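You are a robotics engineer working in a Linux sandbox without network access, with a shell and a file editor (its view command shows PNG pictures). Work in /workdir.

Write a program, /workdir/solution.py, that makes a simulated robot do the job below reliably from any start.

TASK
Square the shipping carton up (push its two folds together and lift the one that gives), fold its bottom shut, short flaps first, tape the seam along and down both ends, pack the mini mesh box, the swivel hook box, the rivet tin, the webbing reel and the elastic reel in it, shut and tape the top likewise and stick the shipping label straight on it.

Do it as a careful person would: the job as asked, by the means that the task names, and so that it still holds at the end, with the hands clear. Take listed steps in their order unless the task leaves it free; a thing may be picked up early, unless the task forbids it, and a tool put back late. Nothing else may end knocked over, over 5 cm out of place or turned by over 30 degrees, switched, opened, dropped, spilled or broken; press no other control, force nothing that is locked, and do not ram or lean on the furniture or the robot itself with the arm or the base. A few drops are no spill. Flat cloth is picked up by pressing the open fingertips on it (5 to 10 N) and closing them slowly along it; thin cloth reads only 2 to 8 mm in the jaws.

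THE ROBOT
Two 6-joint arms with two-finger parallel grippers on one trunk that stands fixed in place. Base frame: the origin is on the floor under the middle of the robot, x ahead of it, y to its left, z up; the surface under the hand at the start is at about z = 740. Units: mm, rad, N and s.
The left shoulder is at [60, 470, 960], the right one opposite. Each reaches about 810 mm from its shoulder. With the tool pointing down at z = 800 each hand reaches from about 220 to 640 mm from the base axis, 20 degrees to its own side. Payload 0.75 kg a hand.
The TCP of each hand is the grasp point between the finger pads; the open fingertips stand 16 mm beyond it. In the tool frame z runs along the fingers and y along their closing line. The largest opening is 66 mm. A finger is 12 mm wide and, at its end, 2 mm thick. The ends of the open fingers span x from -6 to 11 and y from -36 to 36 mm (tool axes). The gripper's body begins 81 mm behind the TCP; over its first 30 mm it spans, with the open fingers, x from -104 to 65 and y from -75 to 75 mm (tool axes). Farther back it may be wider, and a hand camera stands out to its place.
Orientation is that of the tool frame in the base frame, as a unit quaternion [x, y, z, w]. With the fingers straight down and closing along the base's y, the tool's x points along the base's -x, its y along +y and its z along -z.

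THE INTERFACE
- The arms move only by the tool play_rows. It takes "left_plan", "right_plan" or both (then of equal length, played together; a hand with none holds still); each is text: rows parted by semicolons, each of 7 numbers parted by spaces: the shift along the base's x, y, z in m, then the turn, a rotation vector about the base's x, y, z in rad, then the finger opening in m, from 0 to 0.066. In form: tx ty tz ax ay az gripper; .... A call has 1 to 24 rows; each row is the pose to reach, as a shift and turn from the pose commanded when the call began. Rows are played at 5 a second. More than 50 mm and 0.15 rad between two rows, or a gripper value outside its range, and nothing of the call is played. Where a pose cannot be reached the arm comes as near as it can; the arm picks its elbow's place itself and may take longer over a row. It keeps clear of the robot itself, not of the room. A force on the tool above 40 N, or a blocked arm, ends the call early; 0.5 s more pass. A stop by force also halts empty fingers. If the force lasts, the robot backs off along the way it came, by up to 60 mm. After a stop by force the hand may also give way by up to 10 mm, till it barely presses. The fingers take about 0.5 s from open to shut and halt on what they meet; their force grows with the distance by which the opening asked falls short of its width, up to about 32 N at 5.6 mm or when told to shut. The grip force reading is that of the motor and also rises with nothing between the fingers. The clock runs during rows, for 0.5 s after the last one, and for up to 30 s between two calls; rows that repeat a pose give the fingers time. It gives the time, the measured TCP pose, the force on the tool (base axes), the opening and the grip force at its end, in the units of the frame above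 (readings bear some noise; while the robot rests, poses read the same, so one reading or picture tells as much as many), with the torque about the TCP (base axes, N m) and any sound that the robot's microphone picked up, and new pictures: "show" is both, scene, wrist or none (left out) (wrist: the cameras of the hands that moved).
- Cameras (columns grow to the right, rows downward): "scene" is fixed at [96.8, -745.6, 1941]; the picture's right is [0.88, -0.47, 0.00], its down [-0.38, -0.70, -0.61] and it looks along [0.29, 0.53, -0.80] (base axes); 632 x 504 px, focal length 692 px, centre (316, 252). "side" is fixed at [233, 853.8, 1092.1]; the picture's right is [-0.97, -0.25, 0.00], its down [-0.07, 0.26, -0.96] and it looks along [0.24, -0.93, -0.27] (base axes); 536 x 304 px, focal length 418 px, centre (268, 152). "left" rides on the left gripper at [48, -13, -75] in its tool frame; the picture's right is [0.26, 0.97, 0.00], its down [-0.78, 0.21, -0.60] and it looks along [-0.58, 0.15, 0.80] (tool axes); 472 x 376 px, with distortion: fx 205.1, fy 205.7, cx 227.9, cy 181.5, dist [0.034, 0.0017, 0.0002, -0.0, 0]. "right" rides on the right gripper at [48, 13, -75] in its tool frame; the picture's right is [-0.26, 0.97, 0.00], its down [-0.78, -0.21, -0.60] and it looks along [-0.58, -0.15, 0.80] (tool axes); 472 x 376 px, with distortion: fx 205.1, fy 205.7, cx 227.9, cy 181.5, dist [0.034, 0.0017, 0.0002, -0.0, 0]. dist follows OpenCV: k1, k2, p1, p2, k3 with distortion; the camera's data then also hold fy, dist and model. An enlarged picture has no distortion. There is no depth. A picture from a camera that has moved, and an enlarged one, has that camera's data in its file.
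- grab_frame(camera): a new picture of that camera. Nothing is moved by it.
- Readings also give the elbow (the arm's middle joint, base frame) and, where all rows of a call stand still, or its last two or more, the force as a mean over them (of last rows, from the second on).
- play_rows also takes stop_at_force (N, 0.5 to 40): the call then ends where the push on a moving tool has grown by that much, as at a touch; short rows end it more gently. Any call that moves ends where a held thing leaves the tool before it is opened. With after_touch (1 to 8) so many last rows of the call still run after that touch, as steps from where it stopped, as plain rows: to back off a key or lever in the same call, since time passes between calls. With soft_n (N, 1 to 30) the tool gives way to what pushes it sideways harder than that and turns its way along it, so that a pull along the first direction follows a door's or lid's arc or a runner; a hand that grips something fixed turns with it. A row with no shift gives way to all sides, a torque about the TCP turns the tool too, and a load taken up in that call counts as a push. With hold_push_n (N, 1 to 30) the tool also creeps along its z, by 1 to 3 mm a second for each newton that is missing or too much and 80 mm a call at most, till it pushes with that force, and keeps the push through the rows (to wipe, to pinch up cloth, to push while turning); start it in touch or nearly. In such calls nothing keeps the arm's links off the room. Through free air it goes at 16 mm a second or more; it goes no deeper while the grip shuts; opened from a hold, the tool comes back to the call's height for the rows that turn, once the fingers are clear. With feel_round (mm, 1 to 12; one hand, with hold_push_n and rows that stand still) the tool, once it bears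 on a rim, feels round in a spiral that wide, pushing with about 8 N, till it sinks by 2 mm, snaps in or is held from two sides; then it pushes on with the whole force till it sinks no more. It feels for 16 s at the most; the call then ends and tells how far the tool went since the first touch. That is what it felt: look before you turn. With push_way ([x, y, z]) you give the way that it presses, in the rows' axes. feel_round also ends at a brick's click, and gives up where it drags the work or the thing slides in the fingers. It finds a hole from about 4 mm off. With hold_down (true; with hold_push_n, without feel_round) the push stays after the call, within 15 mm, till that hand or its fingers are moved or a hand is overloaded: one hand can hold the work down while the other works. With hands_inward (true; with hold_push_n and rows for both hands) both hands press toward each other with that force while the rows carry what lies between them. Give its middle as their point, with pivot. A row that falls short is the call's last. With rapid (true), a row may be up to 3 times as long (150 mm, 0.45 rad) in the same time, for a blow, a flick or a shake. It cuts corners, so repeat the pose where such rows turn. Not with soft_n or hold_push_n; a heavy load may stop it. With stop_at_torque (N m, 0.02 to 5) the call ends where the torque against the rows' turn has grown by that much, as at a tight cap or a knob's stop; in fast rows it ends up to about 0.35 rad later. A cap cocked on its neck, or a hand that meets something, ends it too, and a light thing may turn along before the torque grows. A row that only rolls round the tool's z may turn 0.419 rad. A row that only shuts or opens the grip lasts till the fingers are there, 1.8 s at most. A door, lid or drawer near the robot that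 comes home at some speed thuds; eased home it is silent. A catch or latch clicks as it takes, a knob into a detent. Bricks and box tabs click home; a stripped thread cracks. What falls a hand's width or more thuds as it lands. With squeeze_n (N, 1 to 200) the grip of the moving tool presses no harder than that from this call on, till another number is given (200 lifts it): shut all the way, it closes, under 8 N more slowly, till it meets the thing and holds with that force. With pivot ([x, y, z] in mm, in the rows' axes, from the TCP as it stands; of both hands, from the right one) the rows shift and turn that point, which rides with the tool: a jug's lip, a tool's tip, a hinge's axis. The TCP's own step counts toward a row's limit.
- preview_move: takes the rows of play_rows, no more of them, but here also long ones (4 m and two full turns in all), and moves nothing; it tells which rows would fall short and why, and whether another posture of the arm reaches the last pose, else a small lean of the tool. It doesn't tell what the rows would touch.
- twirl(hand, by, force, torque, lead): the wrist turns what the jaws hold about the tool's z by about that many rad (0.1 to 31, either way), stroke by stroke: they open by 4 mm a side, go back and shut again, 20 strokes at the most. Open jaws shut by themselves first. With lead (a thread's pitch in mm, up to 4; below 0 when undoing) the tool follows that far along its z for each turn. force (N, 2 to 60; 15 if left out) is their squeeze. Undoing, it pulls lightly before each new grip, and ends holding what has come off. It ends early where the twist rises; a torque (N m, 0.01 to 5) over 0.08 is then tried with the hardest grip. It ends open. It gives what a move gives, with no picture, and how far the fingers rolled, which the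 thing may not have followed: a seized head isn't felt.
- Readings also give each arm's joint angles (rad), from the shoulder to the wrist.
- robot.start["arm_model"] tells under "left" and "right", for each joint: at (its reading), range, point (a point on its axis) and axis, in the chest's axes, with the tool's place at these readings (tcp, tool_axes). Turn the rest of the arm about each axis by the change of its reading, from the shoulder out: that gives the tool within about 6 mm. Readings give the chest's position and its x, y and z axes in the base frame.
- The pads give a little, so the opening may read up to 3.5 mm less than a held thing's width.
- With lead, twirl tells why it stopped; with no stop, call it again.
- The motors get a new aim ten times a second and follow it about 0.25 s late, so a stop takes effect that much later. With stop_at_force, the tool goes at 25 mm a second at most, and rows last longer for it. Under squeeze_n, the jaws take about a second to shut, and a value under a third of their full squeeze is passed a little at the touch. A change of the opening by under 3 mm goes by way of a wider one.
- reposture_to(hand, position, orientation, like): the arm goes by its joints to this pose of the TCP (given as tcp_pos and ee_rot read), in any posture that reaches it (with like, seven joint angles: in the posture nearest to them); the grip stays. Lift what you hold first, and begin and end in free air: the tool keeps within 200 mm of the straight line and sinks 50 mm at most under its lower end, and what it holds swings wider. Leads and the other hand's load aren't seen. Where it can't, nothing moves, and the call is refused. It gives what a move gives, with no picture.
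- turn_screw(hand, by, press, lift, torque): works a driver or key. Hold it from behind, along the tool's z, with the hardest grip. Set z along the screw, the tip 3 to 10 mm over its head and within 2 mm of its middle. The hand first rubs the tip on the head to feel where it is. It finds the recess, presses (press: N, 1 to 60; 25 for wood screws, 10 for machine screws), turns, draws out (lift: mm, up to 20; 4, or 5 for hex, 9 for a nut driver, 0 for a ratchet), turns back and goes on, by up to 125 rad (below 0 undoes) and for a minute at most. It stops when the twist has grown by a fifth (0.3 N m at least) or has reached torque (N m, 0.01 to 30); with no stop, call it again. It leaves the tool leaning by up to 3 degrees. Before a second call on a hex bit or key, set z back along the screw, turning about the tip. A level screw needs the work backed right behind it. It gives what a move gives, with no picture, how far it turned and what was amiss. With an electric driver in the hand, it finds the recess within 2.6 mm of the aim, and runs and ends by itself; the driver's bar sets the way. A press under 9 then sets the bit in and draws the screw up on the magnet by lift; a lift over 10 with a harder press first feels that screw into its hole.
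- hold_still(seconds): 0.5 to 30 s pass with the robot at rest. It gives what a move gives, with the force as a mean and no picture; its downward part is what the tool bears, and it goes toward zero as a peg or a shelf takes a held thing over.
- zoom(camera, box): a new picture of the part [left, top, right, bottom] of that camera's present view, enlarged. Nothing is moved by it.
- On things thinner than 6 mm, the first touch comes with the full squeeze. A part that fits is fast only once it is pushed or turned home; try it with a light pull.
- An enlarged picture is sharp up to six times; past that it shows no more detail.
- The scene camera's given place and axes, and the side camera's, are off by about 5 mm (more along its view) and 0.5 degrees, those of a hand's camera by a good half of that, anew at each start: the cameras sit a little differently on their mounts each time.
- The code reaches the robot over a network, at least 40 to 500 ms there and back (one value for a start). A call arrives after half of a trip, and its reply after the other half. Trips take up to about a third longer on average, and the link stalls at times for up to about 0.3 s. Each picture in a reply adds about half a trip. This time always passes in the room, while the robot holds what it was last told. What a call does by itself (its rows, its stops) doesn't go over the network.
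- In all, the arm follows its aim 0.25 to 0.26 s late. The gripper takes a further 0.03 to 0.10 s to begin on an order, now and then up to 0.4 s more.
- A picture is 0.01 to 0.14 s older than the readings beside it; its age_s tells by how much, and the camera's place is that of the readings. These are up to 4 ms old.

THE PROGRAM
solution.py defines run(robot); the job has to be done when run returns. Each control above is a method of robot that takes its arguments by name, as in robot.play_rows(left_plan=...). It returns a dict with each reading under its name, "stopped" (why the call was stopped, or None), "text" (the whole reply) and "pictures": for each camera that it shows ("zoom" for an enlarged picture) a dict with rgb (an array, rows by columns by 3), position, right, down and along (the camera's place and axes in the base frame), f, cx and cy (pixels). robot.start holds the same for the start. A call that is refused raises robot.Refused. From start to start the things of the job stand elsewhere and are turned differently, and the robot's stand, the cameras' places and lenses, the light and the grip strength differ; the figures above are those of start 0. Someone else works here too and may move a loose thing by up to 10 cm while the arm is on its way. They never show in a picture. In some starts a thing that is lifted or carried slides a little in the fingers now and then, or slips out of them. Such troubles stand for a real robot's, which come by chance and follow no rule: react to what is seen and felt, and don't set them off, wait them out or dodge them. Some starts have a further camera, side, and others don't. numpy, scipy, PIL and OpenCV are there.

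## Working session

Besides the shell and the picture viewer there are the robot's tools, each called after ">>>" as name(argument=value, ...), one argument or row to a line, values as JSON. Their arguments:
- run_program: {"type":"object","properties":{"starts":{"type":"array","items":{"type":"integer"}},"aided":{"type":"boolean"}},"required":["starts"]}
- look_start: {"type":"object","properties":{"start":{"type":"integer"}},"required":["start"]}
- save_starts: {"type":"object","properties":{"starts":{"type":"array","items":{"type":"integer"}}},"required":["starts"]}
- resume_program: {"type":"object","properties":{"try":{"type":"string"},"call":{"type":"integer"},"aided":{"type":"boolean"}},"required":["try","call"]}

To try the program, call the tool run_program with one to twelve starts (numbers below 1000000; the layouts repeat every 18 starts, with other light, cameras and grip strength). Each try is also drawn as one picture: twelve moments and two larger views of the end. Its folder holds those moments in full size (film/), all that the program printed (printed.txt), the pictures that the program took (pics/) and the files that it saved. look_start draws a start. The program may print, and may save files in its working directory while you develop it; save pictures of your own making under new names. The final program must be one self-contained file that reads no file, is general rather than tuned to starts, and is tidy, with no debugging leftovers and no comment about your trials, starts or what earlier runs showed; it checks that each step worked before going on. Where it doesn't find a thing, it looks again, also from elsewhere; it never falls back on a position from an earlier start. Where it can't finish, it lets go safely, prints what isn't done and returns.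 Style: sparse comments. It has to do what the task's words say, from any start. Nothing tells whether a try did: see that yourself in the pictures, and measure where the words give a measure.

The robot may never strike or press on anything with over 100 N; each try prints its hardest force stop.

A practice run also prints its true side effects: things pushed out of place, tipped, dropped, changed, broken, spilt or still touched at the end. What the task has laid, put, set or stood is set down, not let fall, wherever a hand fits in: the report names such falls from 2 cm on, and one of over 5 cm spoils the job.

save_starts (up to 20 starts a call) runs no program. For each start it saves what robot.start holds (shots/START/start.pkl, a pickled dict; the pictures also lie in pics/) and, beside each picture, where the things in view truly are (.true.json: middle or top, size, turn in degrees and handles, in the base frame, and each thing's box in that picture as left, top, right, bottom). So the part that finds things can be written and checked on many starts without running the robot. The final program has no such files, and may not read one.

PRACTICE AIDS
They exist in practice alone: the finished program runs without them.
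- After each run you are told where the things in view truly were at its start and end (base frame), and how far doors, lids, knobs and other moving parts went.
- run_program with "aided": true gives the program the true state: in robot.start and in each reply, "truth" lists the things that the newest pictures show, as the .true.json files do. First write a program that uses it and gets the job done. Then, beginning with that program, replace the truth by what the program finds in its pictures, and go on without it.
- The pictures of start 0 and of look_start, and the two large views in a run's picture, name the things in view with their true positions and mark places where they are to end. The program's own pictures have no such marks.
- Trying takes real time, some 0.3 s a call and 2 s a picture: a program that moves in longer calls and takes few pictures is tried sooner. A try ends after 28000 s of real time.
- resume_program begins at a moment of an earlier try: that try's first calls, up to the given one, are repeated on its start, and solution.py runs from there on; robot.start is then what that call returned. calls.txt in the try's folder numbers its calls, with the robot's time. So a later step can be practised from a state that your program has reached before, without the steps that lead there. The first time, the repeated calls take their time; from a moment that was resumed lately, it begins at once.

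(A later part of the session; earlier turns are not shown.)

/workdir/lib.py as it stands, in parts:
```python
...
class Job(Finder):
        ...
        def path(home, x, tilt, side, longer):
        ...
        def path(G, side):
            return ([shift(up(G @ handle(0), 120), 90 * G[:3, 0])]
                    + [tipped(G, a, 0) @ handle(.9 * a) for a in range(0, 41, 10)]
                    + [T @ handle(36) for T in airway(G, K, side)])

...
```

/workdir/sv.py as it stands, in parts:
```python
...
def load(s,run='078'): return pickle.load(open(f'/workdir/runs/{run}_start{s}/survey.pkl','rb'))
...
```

View /workdir/m.png

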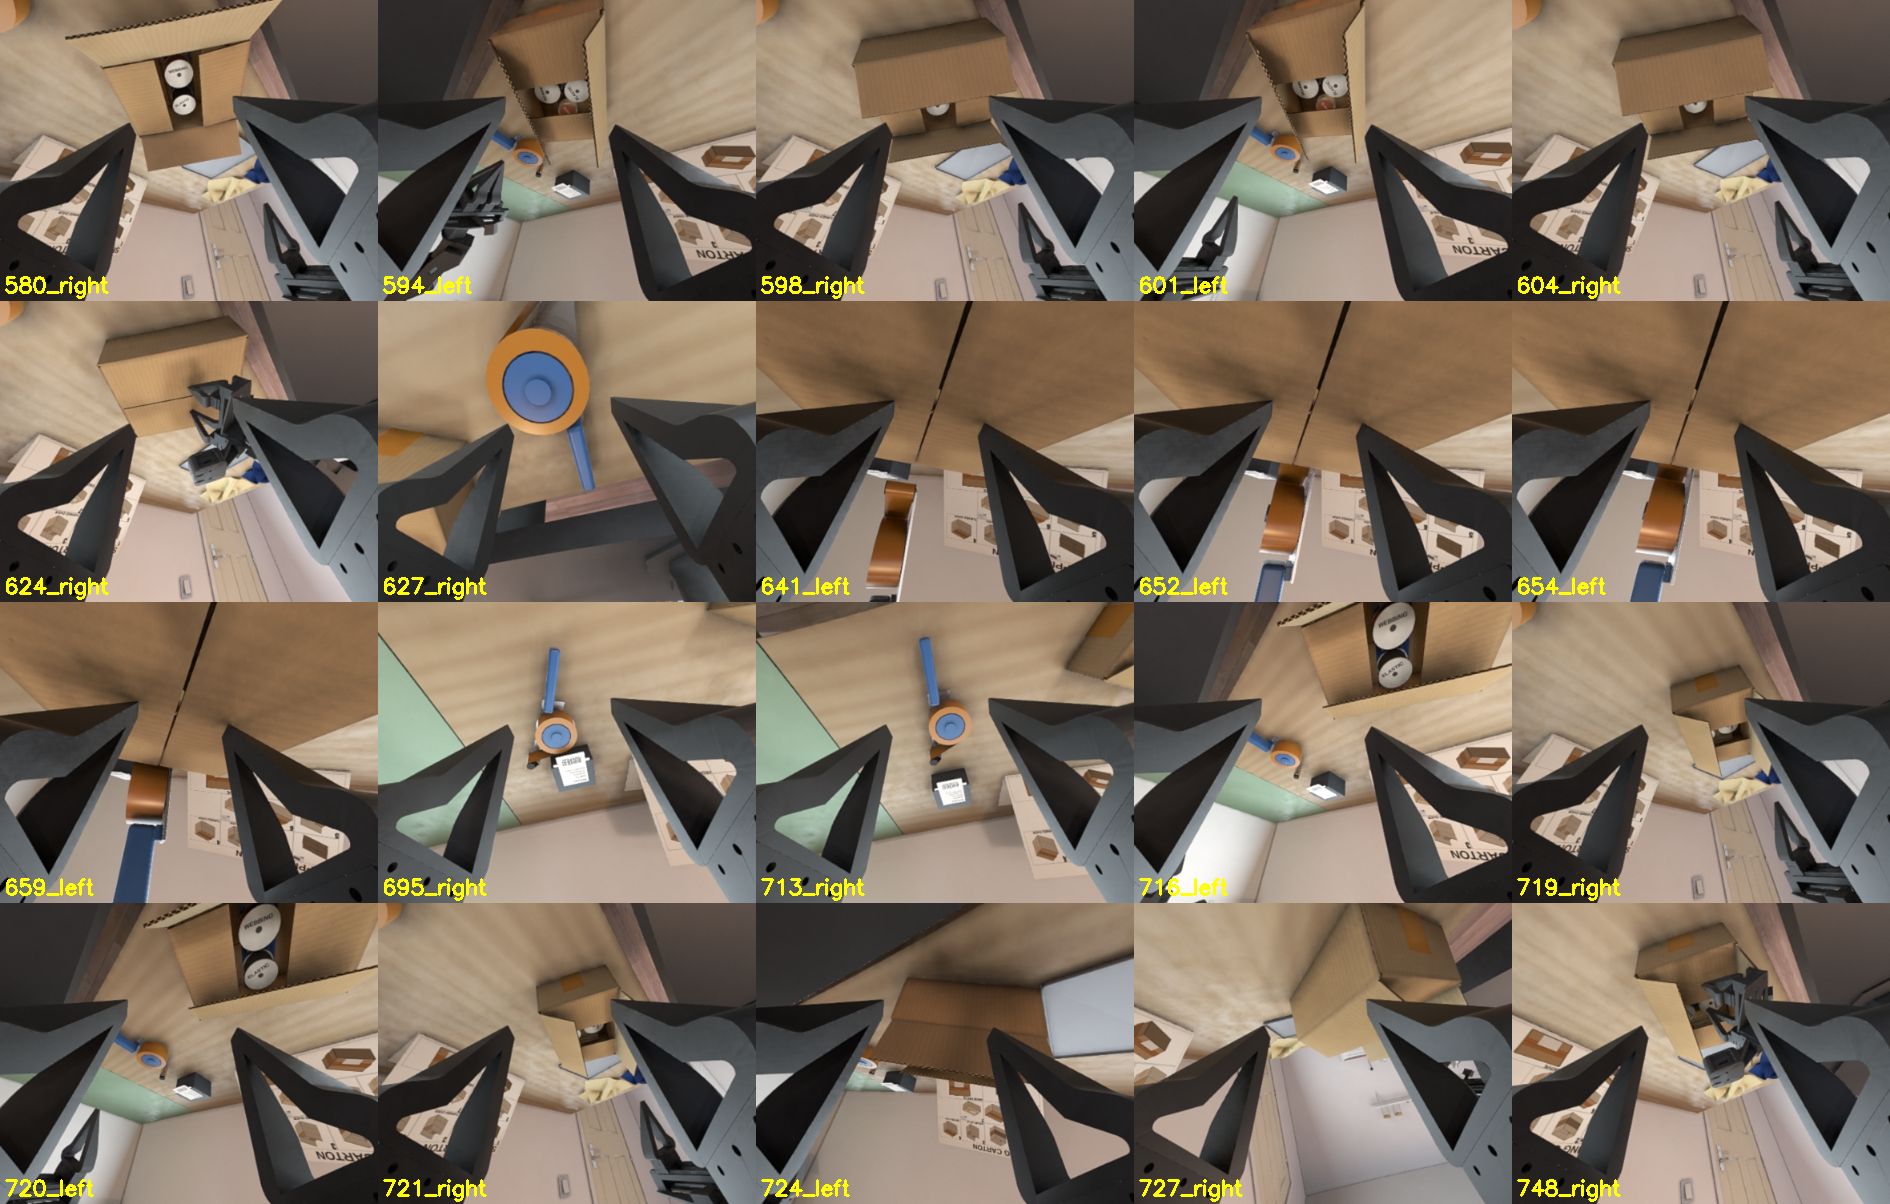

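View /workdir/runs/112_start204/film.png

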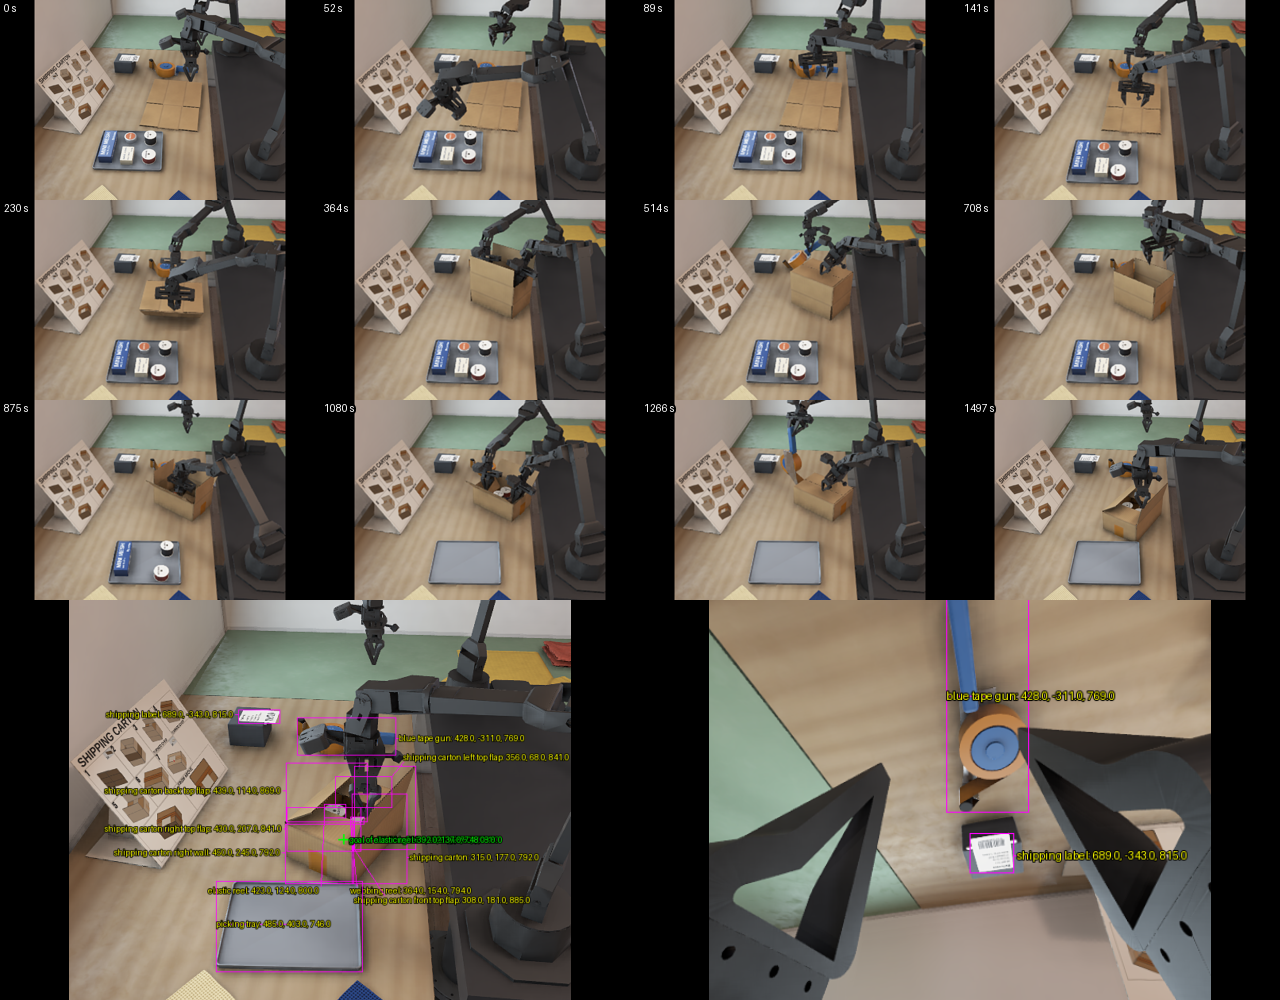

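View /workdir/m2.png

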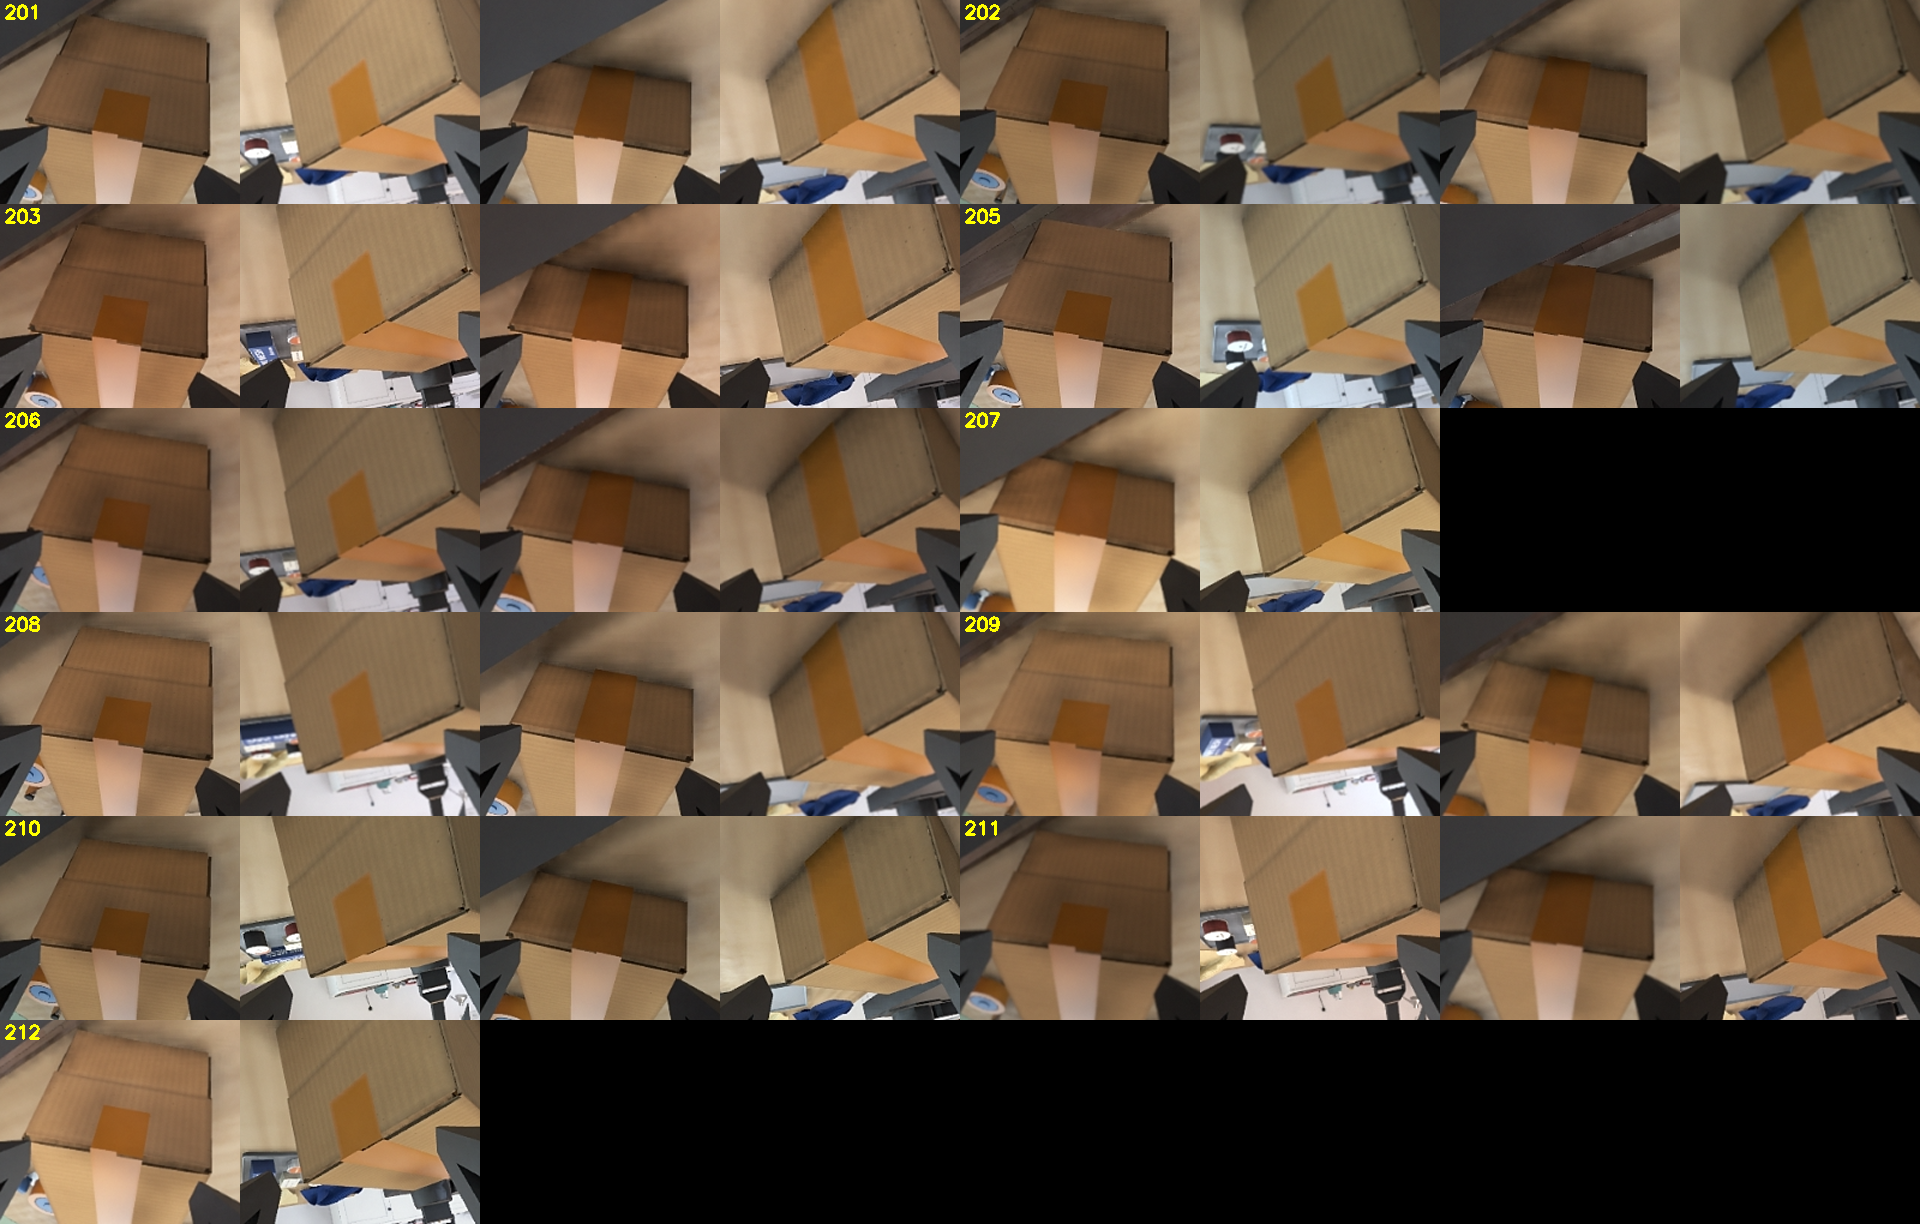

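```bash
cd /workdir && ls runs/112_start209/pics | grep png | tail -24 | tr '\n' ' '; echo; ls runs/112_start212/pics | grep png | tail -14 | tr '\n' ' '; echo; ls runs/112_start207/pics | grep png | awk -F_ '$1>300 && $1<380' | tr '\n' ' '; python3 - <<'E'
import cv2,numpy as np,glob,os,json
def lefts(s,lo):
    fs=sorted(glob.glob(f'runs/112_start{s}/pics/*_left.png'),key=lambda f:int(os.path.basename(f).split('_')[0]))
    return [f for f in fs if int(os.path.basename(f).split('_')[0])>lo and json.load(open(f[:-4]+'.json'))['position'][2]<960][:4]
rows=[]
for s,lo in ((204,630),(209,590)):
    fs=lefts(s,lo);print(fs,[np.round(json.load(open(f[:-4]+'.json'))['position']).tolist() for f in fs])
    ims=[cv2.resize(cv2.imread(f)[150:376,110:270],None,fx=2.6,fy=2.6,interpolation=cv2.INTER_CUBIC) for f in fs]
    rows.append(np.hstack(ims))
cv2.imwrite('m.png',np.vstack(rows))
E
grep -c "held gun" runs/1[01]*_start*/log.txt | grep -v ":0"; grep -h "held gun" runs/1[01]*_start*/log.txt | cut -c1-140; grep -n -A9 "^def gun_at\|^def handle\|^def grip_angle\|^def airway\|^def tipped" src/f_carton.py | cut -c1-150; grep -n "HANDLE =" src/*.py; awk '/    def find\(/,/    def likeliest/' src/e_find.py
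```

```text
547_left.png 551_right.png 564_left.png 568_right.png 571_left.png 574_right.png 594_right.png 597_right.png 613_left.png 620_left.png 622_left.png 627_left.png 658_right.png 661_left.png 664_right.png 665_left.png 666_right.png 670_left.png 673_right.png 676_right.png 687_left.png 711_right.png 715_left.png 729_left.png 
636_left.png 641_left.png 673_right.png 676_left.png 679_right.png 680_left.png 682_right.png 685_left.png 688_right.png 691_right.png 709_left.png 732_right.png 736_left.png 750_left.png 
302_left.png 334_right.png 337_left.png 340_right.png 341_left.png 343_right.png 346_left.png 349_right.png 367_left.png 370_right.png ['runs/112_start204/pics/641_left.png', 'runs/112_start204/pics/652_left.png', 'runs/112_start204/pics/654_left.png', 'runs/112_start204/pics/659_left.png'] [[266.0, 52.0, 898.0], [263.0, 52.0, 899.0], [263.0, 52.0, 899.0], [263.0, 52.0, 899.0]]
['runs/112_start209/pics/613_left.png', 'runs/112_start209/pics/620_left.png', 'runs/112_start209/pics/622_left.png', 'runs/112_start209/pics/627_left.png'] [[270.0, 41.0, 901.0], [270.0, 41.0, 901.0], [270.0, 41.0, 901.0], [269.0, 41.0, 901.0]]
runs/100_start120/log.txt:6
runs/100_start121/log.txt:6
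runs/100_start122/log.txt:6
runs/100_start124/log.txt:1
runs/100_start125/log.txt:1
runs/100_start126/log.txt:6
runs/100_start127/log.txt:4
runs/100_start128/log.txt:3
runs/100_start129/log.txt:12
runs/100_start130/log.txt:6
runs/100_start131/log.txt:6
runs/103_start132/log.txt:6
runs/103_start133/log.txt:6
runs/103_start134/log.txt:9
runs/103_start135/log.txt:6
runs/103_start136/log.txt:18
runs/103_start137/log.txt:1
runs/103_start138/log.txt:9
runs/103_start139/log.txt:6
runs/103_start140/log.txt:7
runs/103_start141/log.txt:6
runs/103_start142/log.txt:9
runs/103_start143/log.txt:6
runs/104_start136/log.txt:13
   see_gun:1829 find held gun left 0.90 roller[205.  -3.  28.] err[-1. -6. -3.] rot[3. 0. 0.] H[-203.   33.    1.] a38
!! see_gun:1829 find held gun left 0.94 roller[104.  -1.  21.] err[ 1. -9. -4.] rot[-2. -0.  1.] H[-208.   33.   -1.] a37
!! see_gun:1829 find held gun left 0.84 roller[51. -3. 16.] err[ 2. -9. -2.] rot[-2. -0.  1.] H[-205.   32.   -1.] a37
!! see_gun:1829 find held gun left 0.92 roller[204.   2.  29.] err[ -0. -10.  -3.] rot[-4. -0.  0.] H[-203.   33.    3.] a37
!! see_gun:1829 find held gun left 0.91 roller[100.  -1.  25.] err[-2. -4. -9.] rot[0. 0. 0.] H[-213.   33.    2.] a37
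!! see_gun:1829 find held gun left 0.93 roller[56. -4. 15.] err[-2. -7. -5.] rot[-1. -1. -1.] H[-209.   33.    2.] a37
!! see_gun:1829 find held gun left 0.91 roller[207.   4.  32.] err[ 9. -6.  2.] rot[ 1. -0.  1.] H[-198.   33.    1.] a39
!! see_gun:1829 find held gun left 0.89 roller[110.   7.  19.] err[ 6. -5.  1.] rot[ 0. -0. -0.] H[-203.   33.    1.] a40
!! see_gun:1829 find held gun left 0.91 roller[58. -2. 15.] err[12. -8.  4.] rot[-2. -0.  2.] H[-198.   33.   -1.] a40
!! see_gun:1829 find held gun left 0.95 roller[208.  -8.  32.] err[ 7. -0.  1.] rot[ 5. -0.  0.] H[-200.   33.    0.] a37
   see_gun:1829 find held gun left 0.92 roller[110.   4.  21.] err[ 1. -3. -3.] rot[ 1. -0. -2.] H[-210.   33.   -1.] a38
!! see_gun:1829 find held gun left 0.90 roller[61. -6. 15.] err[ 7. -1.  4.] rot[2. 0. 0.] H[-201.   33.   -3.] a39
   see_gun:1829 find held gun left 0.91 roller[208.  38.  29.] err[-1.  1.  2.] rot[-0. -0.  1.] H[-203.   32.   -2.] a50
   see_gun:1829 find held gun left 0.86 roller[105.   5.  17.] err[-2.  0.  3.] rot[ 0. -0.  1.] H[-207.   32.   -4.] a51
   see_gun:1829 find held gun left 0.94 roller[53. -2. 16.] err[ 1. -3.  1.] rot[-2. -1.  1.] H[-209.   32.   -4.] a51
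!! see_gun:1829 find held gun left 0.89 roller[210.  -1.  32.] err[-6. -1.  3.] rot[-1. -1.  0.] H[-197.   33.   -4.] a39
!! see_gun:1829 find held gun left 0.94 roller[113.   4.  19.] err[-7. -4. -1.] rot[-3. -1. -0.] H[-204.   33.   -5.] a40
   see_gun:1829 find held gun left 0.93 roller[55. -5. 15.] err[-2. -2.  0.] rot[-1. -1.  1.] H[-201.   33.   -5.] a40
   see_gun:1829 find held gun left 0.91 roller[205.  -4.  34.] err[ 4. -1. -0.] rot[-3. -1.  1.] H[-197.   33.   -3.] a36
   see_gun:1829 find held gun left 0.91 roller[205.  -4.  31.] err[ 3. -3.  1.] rot[-2. -1.  0.] H[-199.   33.   -2.] a36
   see_gun:1829 find held gun left 0.95 roller[209.  -6.  29.] err[ 3. -5.  1.] rot[-2. -1.  0.] H[-199.   33.    3.] a35
   see_gun:1829 find held gun left 0.89 roller[109.   2.  19.] err[ 2. -4.  1.] rot[-1. -1. -0.] H[-205.   32.    3.] a35
   see_gun:1829 find held gun left 0.91 roller[58. -9. 16.] err[ 5. -1.  3.] rot[1. 0. 1.] H[-201.   32.    1.] a35
   see_gun:1829 find held gun left 0.93 roller[205.  -2.  30.] err[ 0. -6.  1.] rot[-2. -1.  0.] H[-202.   33.    2.] a35
   see_gun:1829 find held gun left 0.89 roller[105.  -1.  19.] err[ 1. -3. -2.] rot[-0. -0. -0.] H[-209.   33.    3.] a35
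   see_gun:1829 find held gun left 0.94 roller[56. -4. 15.] err[ 1. -6. -1.] rot[-2. -1. -0.] H[-210.   33.    4.] a34
   see_gun:1829 find held gun left 0.86 roller[207.  -9.  33.] err[ 4.  0. -2.] rot[4. 0. 0.] H[-200.   33.    1.] a37
!! see_gun:1829 find held gun left 0.86 roller[111.  -0.  21.] err[-1. -4. -8.] rot[-1. -0. -1.] H[-210.   33.    1.] a37
!! see_gun:1829 find held gun left 0.94 roller[61. -6. 16.] err[ 5. -5. -2.] rot[-0. -0.  0.] H[-203.   32.    0.] a37
!! see_gun:1829 find held gun left 0.84 roller[185. -16.  32.] err[ 6. -8. -1.] rot[-1. -2.  1.] H[-198.   33.    1.] a37
   see_gun:1829 find held gun left 0.93 roller[203.  13.  33.] err[6. 2. 1.] rot[3. 0. 0.] H[-199.   33.    3.] a41
   see_gun:1829 find held gun left 0.81 roller[110.   5.  18.] err[-0. -2. -1.] rot[-1. -1. -1.] H[-206.   33.    4.] a41
!! see_gun:1829 find held gun left 0.91 roller[58. -2. 17.] err[ 7. -2.  3.] rot[-2. -0.  1.] H[-200.   32.    3.] a42
   see_gun:1829 find held gun left 0.93 roller[208. -14.  27.] err[3. 3. 4.] rot[ 2. -1.  0.] H[-200.   33.    1.] a34
   see_gun:1829 find held gun left 0.77 roller[100.  -1.  18.] err[ 4.  5. -2.] rot[ 2. -0.  1.] H[-210.   32.   -1.] a34
!! see_gun:1829 find held gun left 0.93 roller[54. -9. 16.] err[5. 6. 2.] rot[4. 0. 1.] H[-206.   32.   -1.] a33
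   see_gun:1829 find held gun left 0.91 roller[206.  -8.  31.] err[3. 5. 2.] rot[ 1. -0.  1.] H[-198.   33.    1.] a36
   see_gun:1829 find held gun left 0.92 roller[104.  -2.  17.] err[3. 4. 1.] rot[ 2. -0.  1.] H[-204.   33.   -0.] a35
   see_gun:1829 find held gun left 0.91 roller[ 49. -10.  17.] err[ 3.  5. -2.] rot[ 3. -0.  1.] H[-207.   33.    0.] a35
   see_gun:1829 find held gun left 0.90 roller[208.  -9.  31.] err[1. 3. 3.] rot[ 0. -0.  0.] H[-196.   33.    2.] a35
   see_gun:1829 find held gun left 0.92 roller[106.  -4.  18.] err[ 4.  4. -5.] rot[ 1. -0.  0.] H[-208.   32.    0.] a35
   see_gun:1829 find held gun left 0.91 roller[52. -6. 16.] err[5. 2. 0.] rot[-1. -0.  1.] H[-202.   31.   -0.] a35
   see_gun:1829 find held gun left 0.88 roller[212. -13.  33.] err[2. 3. 3.] rot[ 1. -0.  0.] H[-196.   33.    0.] a35
!! see_gun:1829 find held gun left 0.80 roller[105.  -4.  18.] err[-3.  5. -5.] rot[ 2. -0. -1.] H[-208.   33.    0.] a35
   see_gun:1829 find held gun left 0.88 roller[58. -6. 16.] err[ 1.  2. -1.] rot[ 1. -1.  0.] H[-204.   33.    0.] a34
   see_gun:1829 find held gun left 0.92 roller[209.  10.  34.] err[ 2. -5.  1.] rot[-0. -0.  1.] H[-198.   33.    1.] a40
   see_gun:1829 find held gun left 0.92 roller[105.  12.  18.] err[ 0. -7.  1.] rot[-3. -0. -0.] H[-202.   32.    1.] a42
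   see_gun:1829 find held gun left 0.90 roller[55.  0. 15.] err[ 4. -5.  3.] rot[-2.  0.  1.] H[-199.   32.   -0.] a42
!! see_gun:1829 find held gun left FAIL 0.27 roller[238.  27. 245.] err[ -35.  -33. -217.] rot[-18.   8. 129.] H[-203.   34.    2.] a37
!! see_gun:1829 find held gun left FAIL 0.25 roller[217.  28. 231.] err[ -36.  -34. -218.] rot[-18.   7. 129.] H[-203.   34.    2.] a37
!! see_gun:1829 find held gun left FAIL 0.31 roller[248.  26. 245.] err[ -15.  -31. -220.] rot[-18.   7. 129.] H[-203.   33.    2.] a37
!! see_gun:1829 find held gun left 0.76 roller[206.  24.  31.] err[ 2.  2. -9.] rot[-2. -0.  1.] H[-210.   34.   -2.] a45
!! see_gun:1829 find held gun left 0.88 roller[113.   0.  27.] err[-8.  4. -5.] rot[ 1. -0. -2.] H[-211.   34.   -1.] a45
   see_gun:1829 find held gun left 0.94 roller[66. -7. 16.] err[-3.  4. -3.] rot[ 1. -1. -1.] H[-207.   34.   -1.] a45
!! see_gun:1829 find held gun left 0.85 roller[203. -12.  27.] err[-2. -2. -7.] rot[-2. -1. -0.] H[-213.   34.    6.] a31
!! see_gun:1829 find held gun left 0.81 roller[111.  -1.  30.] err[ -5.   0. -10.] rot[-0. -1. -1.] H[-218.   35.    8.] a30
   see_gun:1829 find held gun left 0.94 roller[68. -6. 15.] err[0. 3. 1.] rot[ 1. -0.  0.] H[-205.   34.    7.] a31
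   see_gun:1879 find held gun left 0.92 roller[209. -11.  32.] err[-0. -3. -0.] rot[-0. -0.  1.] H[-200.   33.   -2.] a36
!! see_gun:1879 find held gun left 0.92 roller[111.   6.  19.] err[-8. -4. -6.] rot[-1. -1. -2.] H[-210.   33.   -1.] a37
   see_gun:1879 find held gun left 0.93 roller[66. -5. 16.] err[-1. -4. -1.] rot[-1. -0.  0.] H[-204.   32.   -2.] a37
   see_gun:1879 find held gun left 0.92 roller[207.  -4.  30.] err[-2. -3.  0.] rot[-1. -0.  0.] H[-201.   33.    1.] a38
!! see_gun:1879 find held gun left 0.94 roller[110.   6.  22.] err[-6. -4.  6.] rot[-3. -0. -1.] H[-199.   32.    0.] a39
   see_gun:1879 find held gun left 0.93 roller[56. -7. 15.] err[-1. -2. -3.] rot[ 1. -1.  0.] H[-207.   33.    1.] a38
   see_gun:1879 find held gun left 0.92 roller[209.  -6.  31.] err[ 2. -4.  1.] rot[-3. -0.  0.] H[-197.   33.   -0.] a36
!! see_gun:1879 find held gun left 0.92 roller[112.   7.  19.] err[-4. -4. -5.] rot[-4. -1. -2.] H[-206.   33.    0.] a37
   see_gun:1879 find held gun left 0.94 roller[63. -4. 16.] err[ 1. -1.  0.] rot[-1. -0. -0.] H[-201.   32.   -1.] a37
   see_gun:1879 find held gun left 0.88 roller[208. -13.  34.] err[-2.  0. -3.] rot[ 1. -0. -1.] H[-203.   34.   -1.] a36
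!! see_gun:1879 find held gun left 0.88 roller[117.   2.  27.] err[-9. -1. -7.] rot[-1. -0. -3.] H[-210.   35.   -1.] a36
   see_gun:1879 find held gun left 0.94 roller[65. -5. 15.] err[1. 1. 1.] rot[1. 0. 0.] H[-201.   34.   -2.] a36
   see_gun:1879 find held gun left 0.84 roller[201.  17.  36.] err[-2. -1. -0.] rot[-1. -1.  2.] H[-195.   33.    0.] a41
!! see_gun:1879 find held gun left 0.86 roller[107.  10.  20.] err[-7. -0. -2.] rot[-2. -1. -0.] H[-201.   32.    0.] a43
   see_gun:1879 find held gun left 0.94 roller[56. -4. 17.] err[-4. -0. -3.] rot[-0. -1.  1.] H[-200.   32.   -0.] a43
!! see_gun:1879 find held gun left 0.85 roller[204.  20.  28.] err[-10.   6.  -9.] rot[ 1. -0. -0.] H[-214.   34.   -6.] a46
!! see_gun:1879 find held gun left 0.86 roller[116.   7.  32.] err[-17.  -2. -10.] rot[-5. -1. -2.] H[-217.   35.   -6.] a47
!! see_gun:1879 find held gun left 0.79 roller[129. -10.   9.] err[-33.   4.  12.] rot[-3.  1. -7.] H[-194.   34.   -7.] a48
!! see_gun:1879 find held gun left 0.82 roller[210.   3.  30.] err[-10.   5.  -7.] rot[ 1. -0. -1.] H[-210.   34.   -2.] a41
!! see_gun:1879 find held gun left 0.88 roller[115.   4.  29.] err[-10.   1.   3.] rot[-1. -1. -1.] H[-201.   33.   -3.] a42
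   see_gun:1879 find held gun left 0.91 roller[60. -3. 15.] err[-3. -2.  0.] rot[-4. -1.  1.] H[-202.   33.   -5.] a41
   see_gun:1879 find held gun left 0.91 roller[208.  27.  30.] err[-1.  1.  0.] rot[-1. -0. -0.] H[-203.   33.   -1.] a46
   see_gun:1879 find held gun left 0.92 roller[108.  -1.  21.] err[-2.  1. -4.] rot[ 0. -0. -1.] H[-210.   32.   -0.] a46
   see_gun:1879 find held gun left 0.94 roller[58. -6. 17.] err[ 3. -0. -1.] rot[ 1. -0.  1.] H[-206.   32.   -2.] a47
!! see_gun:1879 find held gun left 0.80 roller[207.  -0.  25.] err[-5. -3. -8.] rot[-4. -1. -1.] H[-216.   34.    3.] a36
!! see_gun:1879 find held gun left 0.88 roller[111.  -2.  27.] err[-9.  2. -6.] rot[ 0. -0. -2.] H[-219.   34.    2.] a36
   see_gun:1879 find held gun left 0.94 roller[62. -5. 15.] err[ 1. -1.  0.] rot[-1. -0.  1.] H[-211.   34.    2.] a36
   see_gun:1879 find held gun left 0.85 roller[210.   7.  31.] err[-4.  1. -1.] rot[ 0. -1.  1.] H[-201.   33.   -5.] a41
!! see_gun:1879 find held gun left 0.89 roller[104.  11.  20.] err[-8. -0. -7.] rot[-1. -0. -1.] H[-212.   33.   -7.] a43
   see_gun:1879 find held gun left 0.91 roller[59. -0. 16.] err[-0. -3.  1.] rot[-4.  0.  1.] H[-201.   32.   -9.] a44
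!! see_gun:1879 find held gun left 0.78 roller[208.   2.  30.] err[ -8.   4. -11.] rot[ 1. -0. -0.] H[-212.   34.   -3.] a40
!! see_gun:1879 find held gun left 0.91 roller[105.   7.  27.] err[-7.  2. -9.] rot[-1.  0. -0.] H[-214.   33.   -5.] a42
   see_gun:1879 find held gun left 0.94 roller[59. -8. 16.] err[-3.  3. -3.] rot[2. 0. 1.] H[-209.   32.   -6.] a42
   see_gun:1879 find held gun left 0.92 roller[210.  13.  33.] err[-5. -0. -2.] rot[-2. -1.  1.] H[-201.   33.   -2.] a41
   see_gun:1879 find held gun left 0.94 roller[104.   2.  21.] err[-3.  2. -2.] rot[-0. -0.  1.] H[-205.   32.   -5.] a42
   see_gun:1879 find held gun left 0.91 roller[46. -7. 16.] err[ 5.  4. -0.] rot[2. 0. 3.] H[-201.   32.   -5.] a42
   see_gun:1879 find held gun left 0.93 roller[207.  13.  31.] err[-3. -0. -2.] rot[-2. -1.  1.] H[-201.   33.   -1.] a41
!! see_gun:1879 find held gun left 0.92 roller[107.   1.  21.] err[-6.  4. -4.] rot[ 2. -0.  0.] H[-209.   32.   -3.] a42
   see_gun:1879 find held gun left 0.94 roller[52. -4. 16.] err[-1.  1. -3.] rot[-0. -1.  2.] H[-206.   32.   -4.] a42
   see_gun:1879 find held gun left 0.92 roller[204.   9.  30.] err[-4.  2. -2.] rot[-2. -1.  1.] H[-202.   33.   -0.] a41
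!! see_gun:1879 find held gun left 0.89 roller[104.   5.  23.] err[-7.  5. -6.] rot[ 1. -0. -0.] H[-213.   33.   -2.] a43
   see_gun:1879 find held gun left 0.93 roller[55. -5. 15.] err[-3.  2. -2.] rot[-0. -0.  1.] H[-207.   32.   -4.] a43
   see_gun:1879 find held gun left 0.88 roller[206.   8.  33.] err[-4.  4. -1.] rot[ 0. -1.  1.] H[-201.   33.    0.] a41
!! see_gun:1879 find held gun left 0.94 roller[106.   2.  22.] err[-4.  5. -5.] rot[ 2. -0.  1.] H[-208.   33.   -1.] a42
   see_gun:1879 find held gun left 0.94 roller[ 52. -10.  15.] err[-2.  3. -3.] rot[-0. -0.  1.] H[-206.   33.   -1.] a42
!! see_gun:1879 find held gun left 0.90 roller[211.  -9.  33.] err[-6. -7.  1.] rot[-1. -0. -1.] H[-197.   33.    3.] a34
!! see_gun:1879 find held gun left 0.95 roller[205.  16.  31.] err[ -0. -10.  -4.] rot[-1. -0.  0.] H[-205.   33.   -5.] a43
!! see_gun:1879 find held gun left 0.91 roller[105.  13.  23.] err[-3. -9. -6.] rot[-1. -0. -1.] H[-213.   33.   -7.] a46
!! see_gun:1879 find held gun left 0.94 roller[58.  0. 17.] err[  1. -10.  -5.] rot[-3. -0.  1.] H[-210.   33.   -9.] a46
!! see_gun:1879 find held gun left 0.75 roller[209.   0.  32.] err[ -4.  -4. -11.] rot[ 2.  0. -0.] H[-213.   34.   -0.] a39
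!! see_gun:1879 find held gun left 0.89 roller[116.   5.  26.] err[-10.  -4. -10.] rot[-0. -0. -2.] H[-221.   35.   -2.] a41
!! see_gun:1879 find held gun left 0.90 roller[ 66. -10.  15.] err[-4. -4. -6.] rot[ 2. -0. -0.] H[-217.   35.   -2.] a41
   see_gun:1879 find held gun left 0.89 roller[206.  -3.  29.] err[-0. -3. -3.] rot[1. 1. 0.] H[-203.   33.    2.] a38
!! see_gun:1879 find held gun left 0.94 roller[108.   2.  21.] err[-2. -4. -6.] rot[ 1.  0. -0.] H[-211.   33.    0.] a39
!! see_gun:1879 find held gun left 0.94 roller[55. -5. 15.] err[ 1. -6. -4.] rot[-1.  0.  0.] H[-208.   33.   -1.] a39
!! see_gun:1879 find held gun left 0.93 roller[208. -13.  30.] err[ 8. -5.  1.] rot[ 2. -0.  1.] H[-199.   33.   -2.] a36
!! see_gun:1879 find held gun left 0.92 roller[112.   6.  17.] err[ 5. -7.  2.] rot[ 1. -1. -0.] H[-204.   33.   -2.] a37
!! see_gun:1879 find held gun left 0.94 roller[57. -9. 16.] err[ 9. -2. -0.] rot[ 4. -0.  1.] H[-205.   33.   -3.] a36
!! see_gun:1879 find held gun left 0.90 roller[207.  -7.  34.] err[ 7. -9.  2.] rot[-2. -1.  0.] H[-197.   33.   -1.] a36
   see_gun:1879 find held gun left 0.94 roller[108.  -2.  21.] err[ 3. -4. -3.] rot[ 1. -0. -1.] H[-205.   33.   -2.] a36
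!! see_gun:1879 find held gun left 0.94 roller[62. -7. 15.] err[ 6. -5.  1.] rot[ 1. -1. -0.] H[-202.   33.   -3.] a36
   see_gun:1879 find held gun left 0.89 roller[211.  19.  30.] err[-4.  1.  2.] rot[-0. -0. -0.] H[-201.   33.   -1.] a44
   see_gun:1879 find held gun left 0.90 roller[212.  13.  35.] err[-3.  1.  2.] rot[ 1. -0.  0.] H[-195.   33.    0.] a42
!! see_gun:1879 find held gun left 0.87 roller[110.   2.  17.] err[-7. -1. -2.] rot[-2. -0. -1.] H[-202.   32.    0.] a41
   see_gun:1879 find held gun left 0.94 roller[62. -4. 16.] err[-6. -0. -2.] rot[ 0. -1. -1.] H[-202.   32.    1.] a41
   see_gun:1879 find held gun left 0.90 roller[203.   9.  37.] err[-3.  2.  2.] rot[ 2. -0.  0.] H[-193.   33.   -3.] a42
   see_gun:1879 find held gun left 0.89 roller[107.   2.  17.] err[-6. -1. -3.] rot[-1. -1. -0.] H[-201.   33.   -3.] a42
   see_gun:1879 find held gun left 0.91 roller[55. -4. 15.] err[-2. -2.  0.] rot[-0. -1.  1.] H[-199.   33.   -3.] a41
   see_gun:1879 find held gun left 0.91 roller[207.   7.  24.] err[-2. -4.  1.] rot[2. 0. 0.] H[-205.   33.    1.] a40
!! see_gun:1879 find held gun left 0.89 roller[109.   3.  19.] err[-8. -7. -5.] rot[-2. -0. -1.] H[-214.   33.    1.] a40
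   see_gun:1879 find held gun left 0.91 roller[64. -4. 16.] err[-3. -4.  1.] rot[ 1.  0. -0.] H[-208.   33.   -0.] a40
!! see_gun:1879 find held gun left 0.92 roller[206.   1.  31.] err[-3. -8.  1.] rot[-3. -1.  0.] H[-200.   33.   -2.] a38
   see_gun:1879 find held gun left 0.94 roller[106.   1.  20.] err[-5. -2. -2.] rot[ 4. -0. -1.] H[-206.   33.   -3.] a39
   see_gun:1879 find held gun left 0.94 roller[ 58. -10.  15.] err[-2. -3. -1.] rot[ 3. -0.  0.] H[-204.   33.   -4.] a38
   see_gun:1879 find held gun left 0.92 roller[207.   0.  34.] err[ 2. -3.  1.] rot[-3. -1.  0.] H[-195.   33.   -3.] a37
   see_gun:1879 find held gun left 0.86 roller[112.   3.  23.] err[-4.  2. -3.] rot[-1. -0. -1.] H[-204.   33.   -3.] a38
   see_gun:1879 find held gun left 0.94 roller[65. -0. 16.] err[ 3. -1.  1.] rot[-3. -0.  0.] H[-199.   32.   -4.] a38
!! see_gun:1879 find held gun left 0.87 roller[210.  -9.  30.] err[-3.  1. -7.] rot[-1. -1. -1.] H[-209.   34.   -1.] a36
!! see_gun:1879 find held gun left 0.83 roller[112.   5.  32.] err[ -9.   3. -12.] rot[ 1. -0. -2.] H[-217.   35.   -2.] a37
!! see_gun:1879 find held gun left 0.82 roller[127. -10.   9.] err[-22.   5.  11.] rot[-1.  1. -6.] H[-192.   34.   -3.] a38
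   see_gun:1879 find held gun left 0.94 roller[208.  -0.  33.] err[ 0. -1.  1.] rot[-3. -1. -0.] H[-196.   33.   -1.] a37
   see_gun:1879 find held gun left 0.92 roller[113.   1.  19.] err[ 0.  2. -1.] rot[-1. -0. -1.] H[-202.   33.   -2.] a38
   see_gun:1879 find held gun left 0.94 roller[56. -2. 15.] err[ 4. -1. -2.] rot[-2. -1.  1.] H[-203.   33.   -3.] a37
   see_gun:1879 find held gun left 0.93 roller[203. -15.  30.] err[4. 5. 0.] rot[3. 0. 1.] H[-200.   33.   -0.] a35
   see_gun:1879 find held gun left 0.92 roller[109.   6.  22.] err[-2. -2. -3.] rot[-3. -1. -1.] H[-208.   33.   -0.] a36
!! see_gun:1879 find held gun left 0.88 roller[62. -6. 17.] err[ 7. -1.  4.] rot[-3. -0.  2.] H[-200.   32.   -2.] a36
   see_gun:1879 find held gun left 0.86 roller[200.  -2.  33.] err[ 2. -1.  1.] rot[-3. -0.  0.] H[-196.   33.    2.] a37
   see_gun:1879 find held gun left 0.92 roller[107.   2.  21.] err[-3.  2. -3.] rot[ 1. -1. -2.] H[-204.   33.    2.] a37
   see_gun:1879 find held gun left 0.93 roller[58. -5. 15.] err[ 2. -3.  0.] rot[-2. -1.  0.] H[-199.   33.    1.] a37
   see_gun:1879 find held gun left 0.88 roller[210.  15.  33.] err[-5. -3. -2.] rot[-2. -1.  0.] H[-199.   33.   -4.] a41
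!! see_gun:1879 find held gun left 0.89 roller[105.   8.  22.] err[-5. -1. -6.] rot[-1. -0.  0.] H[-208.   32.   -6.] a43
   see_gun:1879 find held gun left 0.94 roller[57. -5. 16.] err[-2.  0. -3.] rot[0. 0. 1.] H[-205.   32.   -6.] a43
   see_gun:1879 find held gun left 0.92 roller[207.  11.  33.] err[-2.  3. -2.] rot[ 1. -0.  1.] H[-201.   33.   -1.] a41
!! see_gun:1879 find held gun left 0.92 roller[105.   9.  22.] err[-7. -3. -5.] rot[-4. -1. -0.] H[-208.   32.   -3.] a42
   see_gun:1879 find held gun left 0.91 roller[54. -2. 16.] err[-3. -1. -3.] rot[-2. -0.  1.] H[-206.   32.   -3.] a42
!! see_gun:1879 find held gun left 0.78 roller[205.  12.  29.] err[ -8.   2. -11.] rot[-1. -1. -0.] H[-213.   34.   -4.] a41
   see_gun:1879 find held gun left 0.93 roller[205.   3.  31.] err[-2.  1. -2.] rot[-2. -1.  1.] H[-203.   33.   -2.] a38
!! see_gun:1879 find held gun left 0.89 roller[103.   5.  23.] err[-5.  4. -6.] rot[ 2. -0.  0.] H[-210.   32.   -5.] a40
   see_gun:1879 find held gun left 0.94 roller[53. -4. 16.] err[-3. -1. -3.] rot[-2. -0.  1.] H[-209.   32.   -5.] a40
   see_gun:1879 find held gun left 0.92 roller[204.   8.  31.] err[-3.  3. -1.] rot[-0. -0.  1.] H[-201.   33.   -1.] a40
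!! see_gun:1879 find held gun left 0.89 roller[103.   1.  20.] err[-3.  6. -4.] rot[3. 0. 1.] H[-208.   32.   -3.] a41
   see_gun:1879 find held gun left 0.94 roller[49. -2. 17.] err[-0. -0. -3.] rot[-2. -0.  2.] H[-207.   32.   -4.] a41
48:def handle(angle, x=-194):
49-    """The hand on the gun's handle, leaning toward the roller."""
50-    return pose([x, 33.5, 2], frame(lean(angle, 0), -Y))
51-
52-
53:def grip_angle(H):
54-    return deg(np.arctan2(H[0, 2], -H[2, 2]))
55-
56-
57-def slewed(G, angles=(0, -4, 4, -8, 8, -12, 12, -15, 15)):
58-    """The gun's pose, and the same turned a little about its handle."""
59-    return [G @ HANDLE @ pose(R=Rz(rad(a))) @ inv(HANDLE) for a in angles]
60-
61-
62:def tipped(G, pitch, roll, lift=0):
63-    """The gun that lay at G, tipped up over the end of its roller."""
64-    R = G[:3, :3] @ Ry(rad(pitch)) @ Rx(rad(roll))
65-    return pose(apply(G, -29 * Z) + Z * (12 * norm(R[:2, 2]) + lift) + 29 * R[:, 2], R)
66-
67-
68:def gun_at(K, u, z, slant):
69-    """The gun on the seam's lane with its roller at u, z."""
70-    return K @ pose([u, 0, z], Ry(np.pi / 2 - rad(slant)) @ Rx(np.pi / 2))
71-
72-
73:def airway(G, K, side):
74-    """The gun's way from its roller's end to the far end of the carton, turning one way round or the other."""
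75-    end = gun_at(K, 230, BOTTOM_UP[2, 3] - K[2, 3], 10)
76-    way = [tipped(G, 52, 10 * side), tipped(G, 62, 30 * side, 5), shift(tipped(G, 68, 60 * side, 70), -50 * X)]
77-    if side < 0:
78-        way += [pose(blend(shift(way[2], [-40, 0, 40]), end, t)[:3, 3], Rz(turn) @ end[:3, :3])
79-                for t, turn in ((.3, -1.8), (.7, -.9))]
80-    return way + [end]
81-
82-
src/c_shapes.py:135:HANDLE = pose([-205, 35, 0])
    def find(self, name, views, span=130, turn=45, spread=LOOSE, least=.5, bias=lambda places: 0, sweeps=()):
        """Takes the thing's place anew from these views, within span (mm) and turn (degrees) of the last."""
        T, extra = self.place(name), self.belief[name][6:]
        spread = [*spread, *[8] * len(extra)]
        self.expect(name, T, spread, extra)
        v = self.search(name, views, span, turn, bias) if span else self.belief[name]
        for index, values in SWEEPS.get(name, sweeps):
            v = self.scan(name, views, v, index, values)
        self.expect(name, self.place(name, v), spread, v[6:])
        if self.attempt([name], views, least):
            if span:
                self.mind(name)
            return True
        self.expect(name, T, spread, extra)
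        return False

    def seek(self, name, h, looks=LOOKS, **options):
        """Finds the thing, looking from one place after another."""
        for how in looks:
            if self.find(name, [self.look(h, self.middle(name), *how)], **options):
                return
        raise Failed('the %s is not to be seen' % name)

    def discover(self, name, h, guess, span, turn, closeups):
        """Finds a thing for the first time, and trusts it once other views agree."""
        for how in [(-10 * SIDE[h], 70, 440, 0), *LOOKS[1:]]:
            self.expect(name, guess, LOOSE)
            if self.find(name, [self.look(h, guess[:3, 3], *how)], span, turn):
                agreed = [self.locate(name, [self.look(hand, self.middle(name), *near)], 40, 8)
                          for hand, near in closeups]
                if 2 * sum(map(bool, agreed)) >= len(agreed):
                    return self.mind(name)
        raise Failed('the %s is not to be seen' % name)

    def likeliest(self, names, views, p, span):
```

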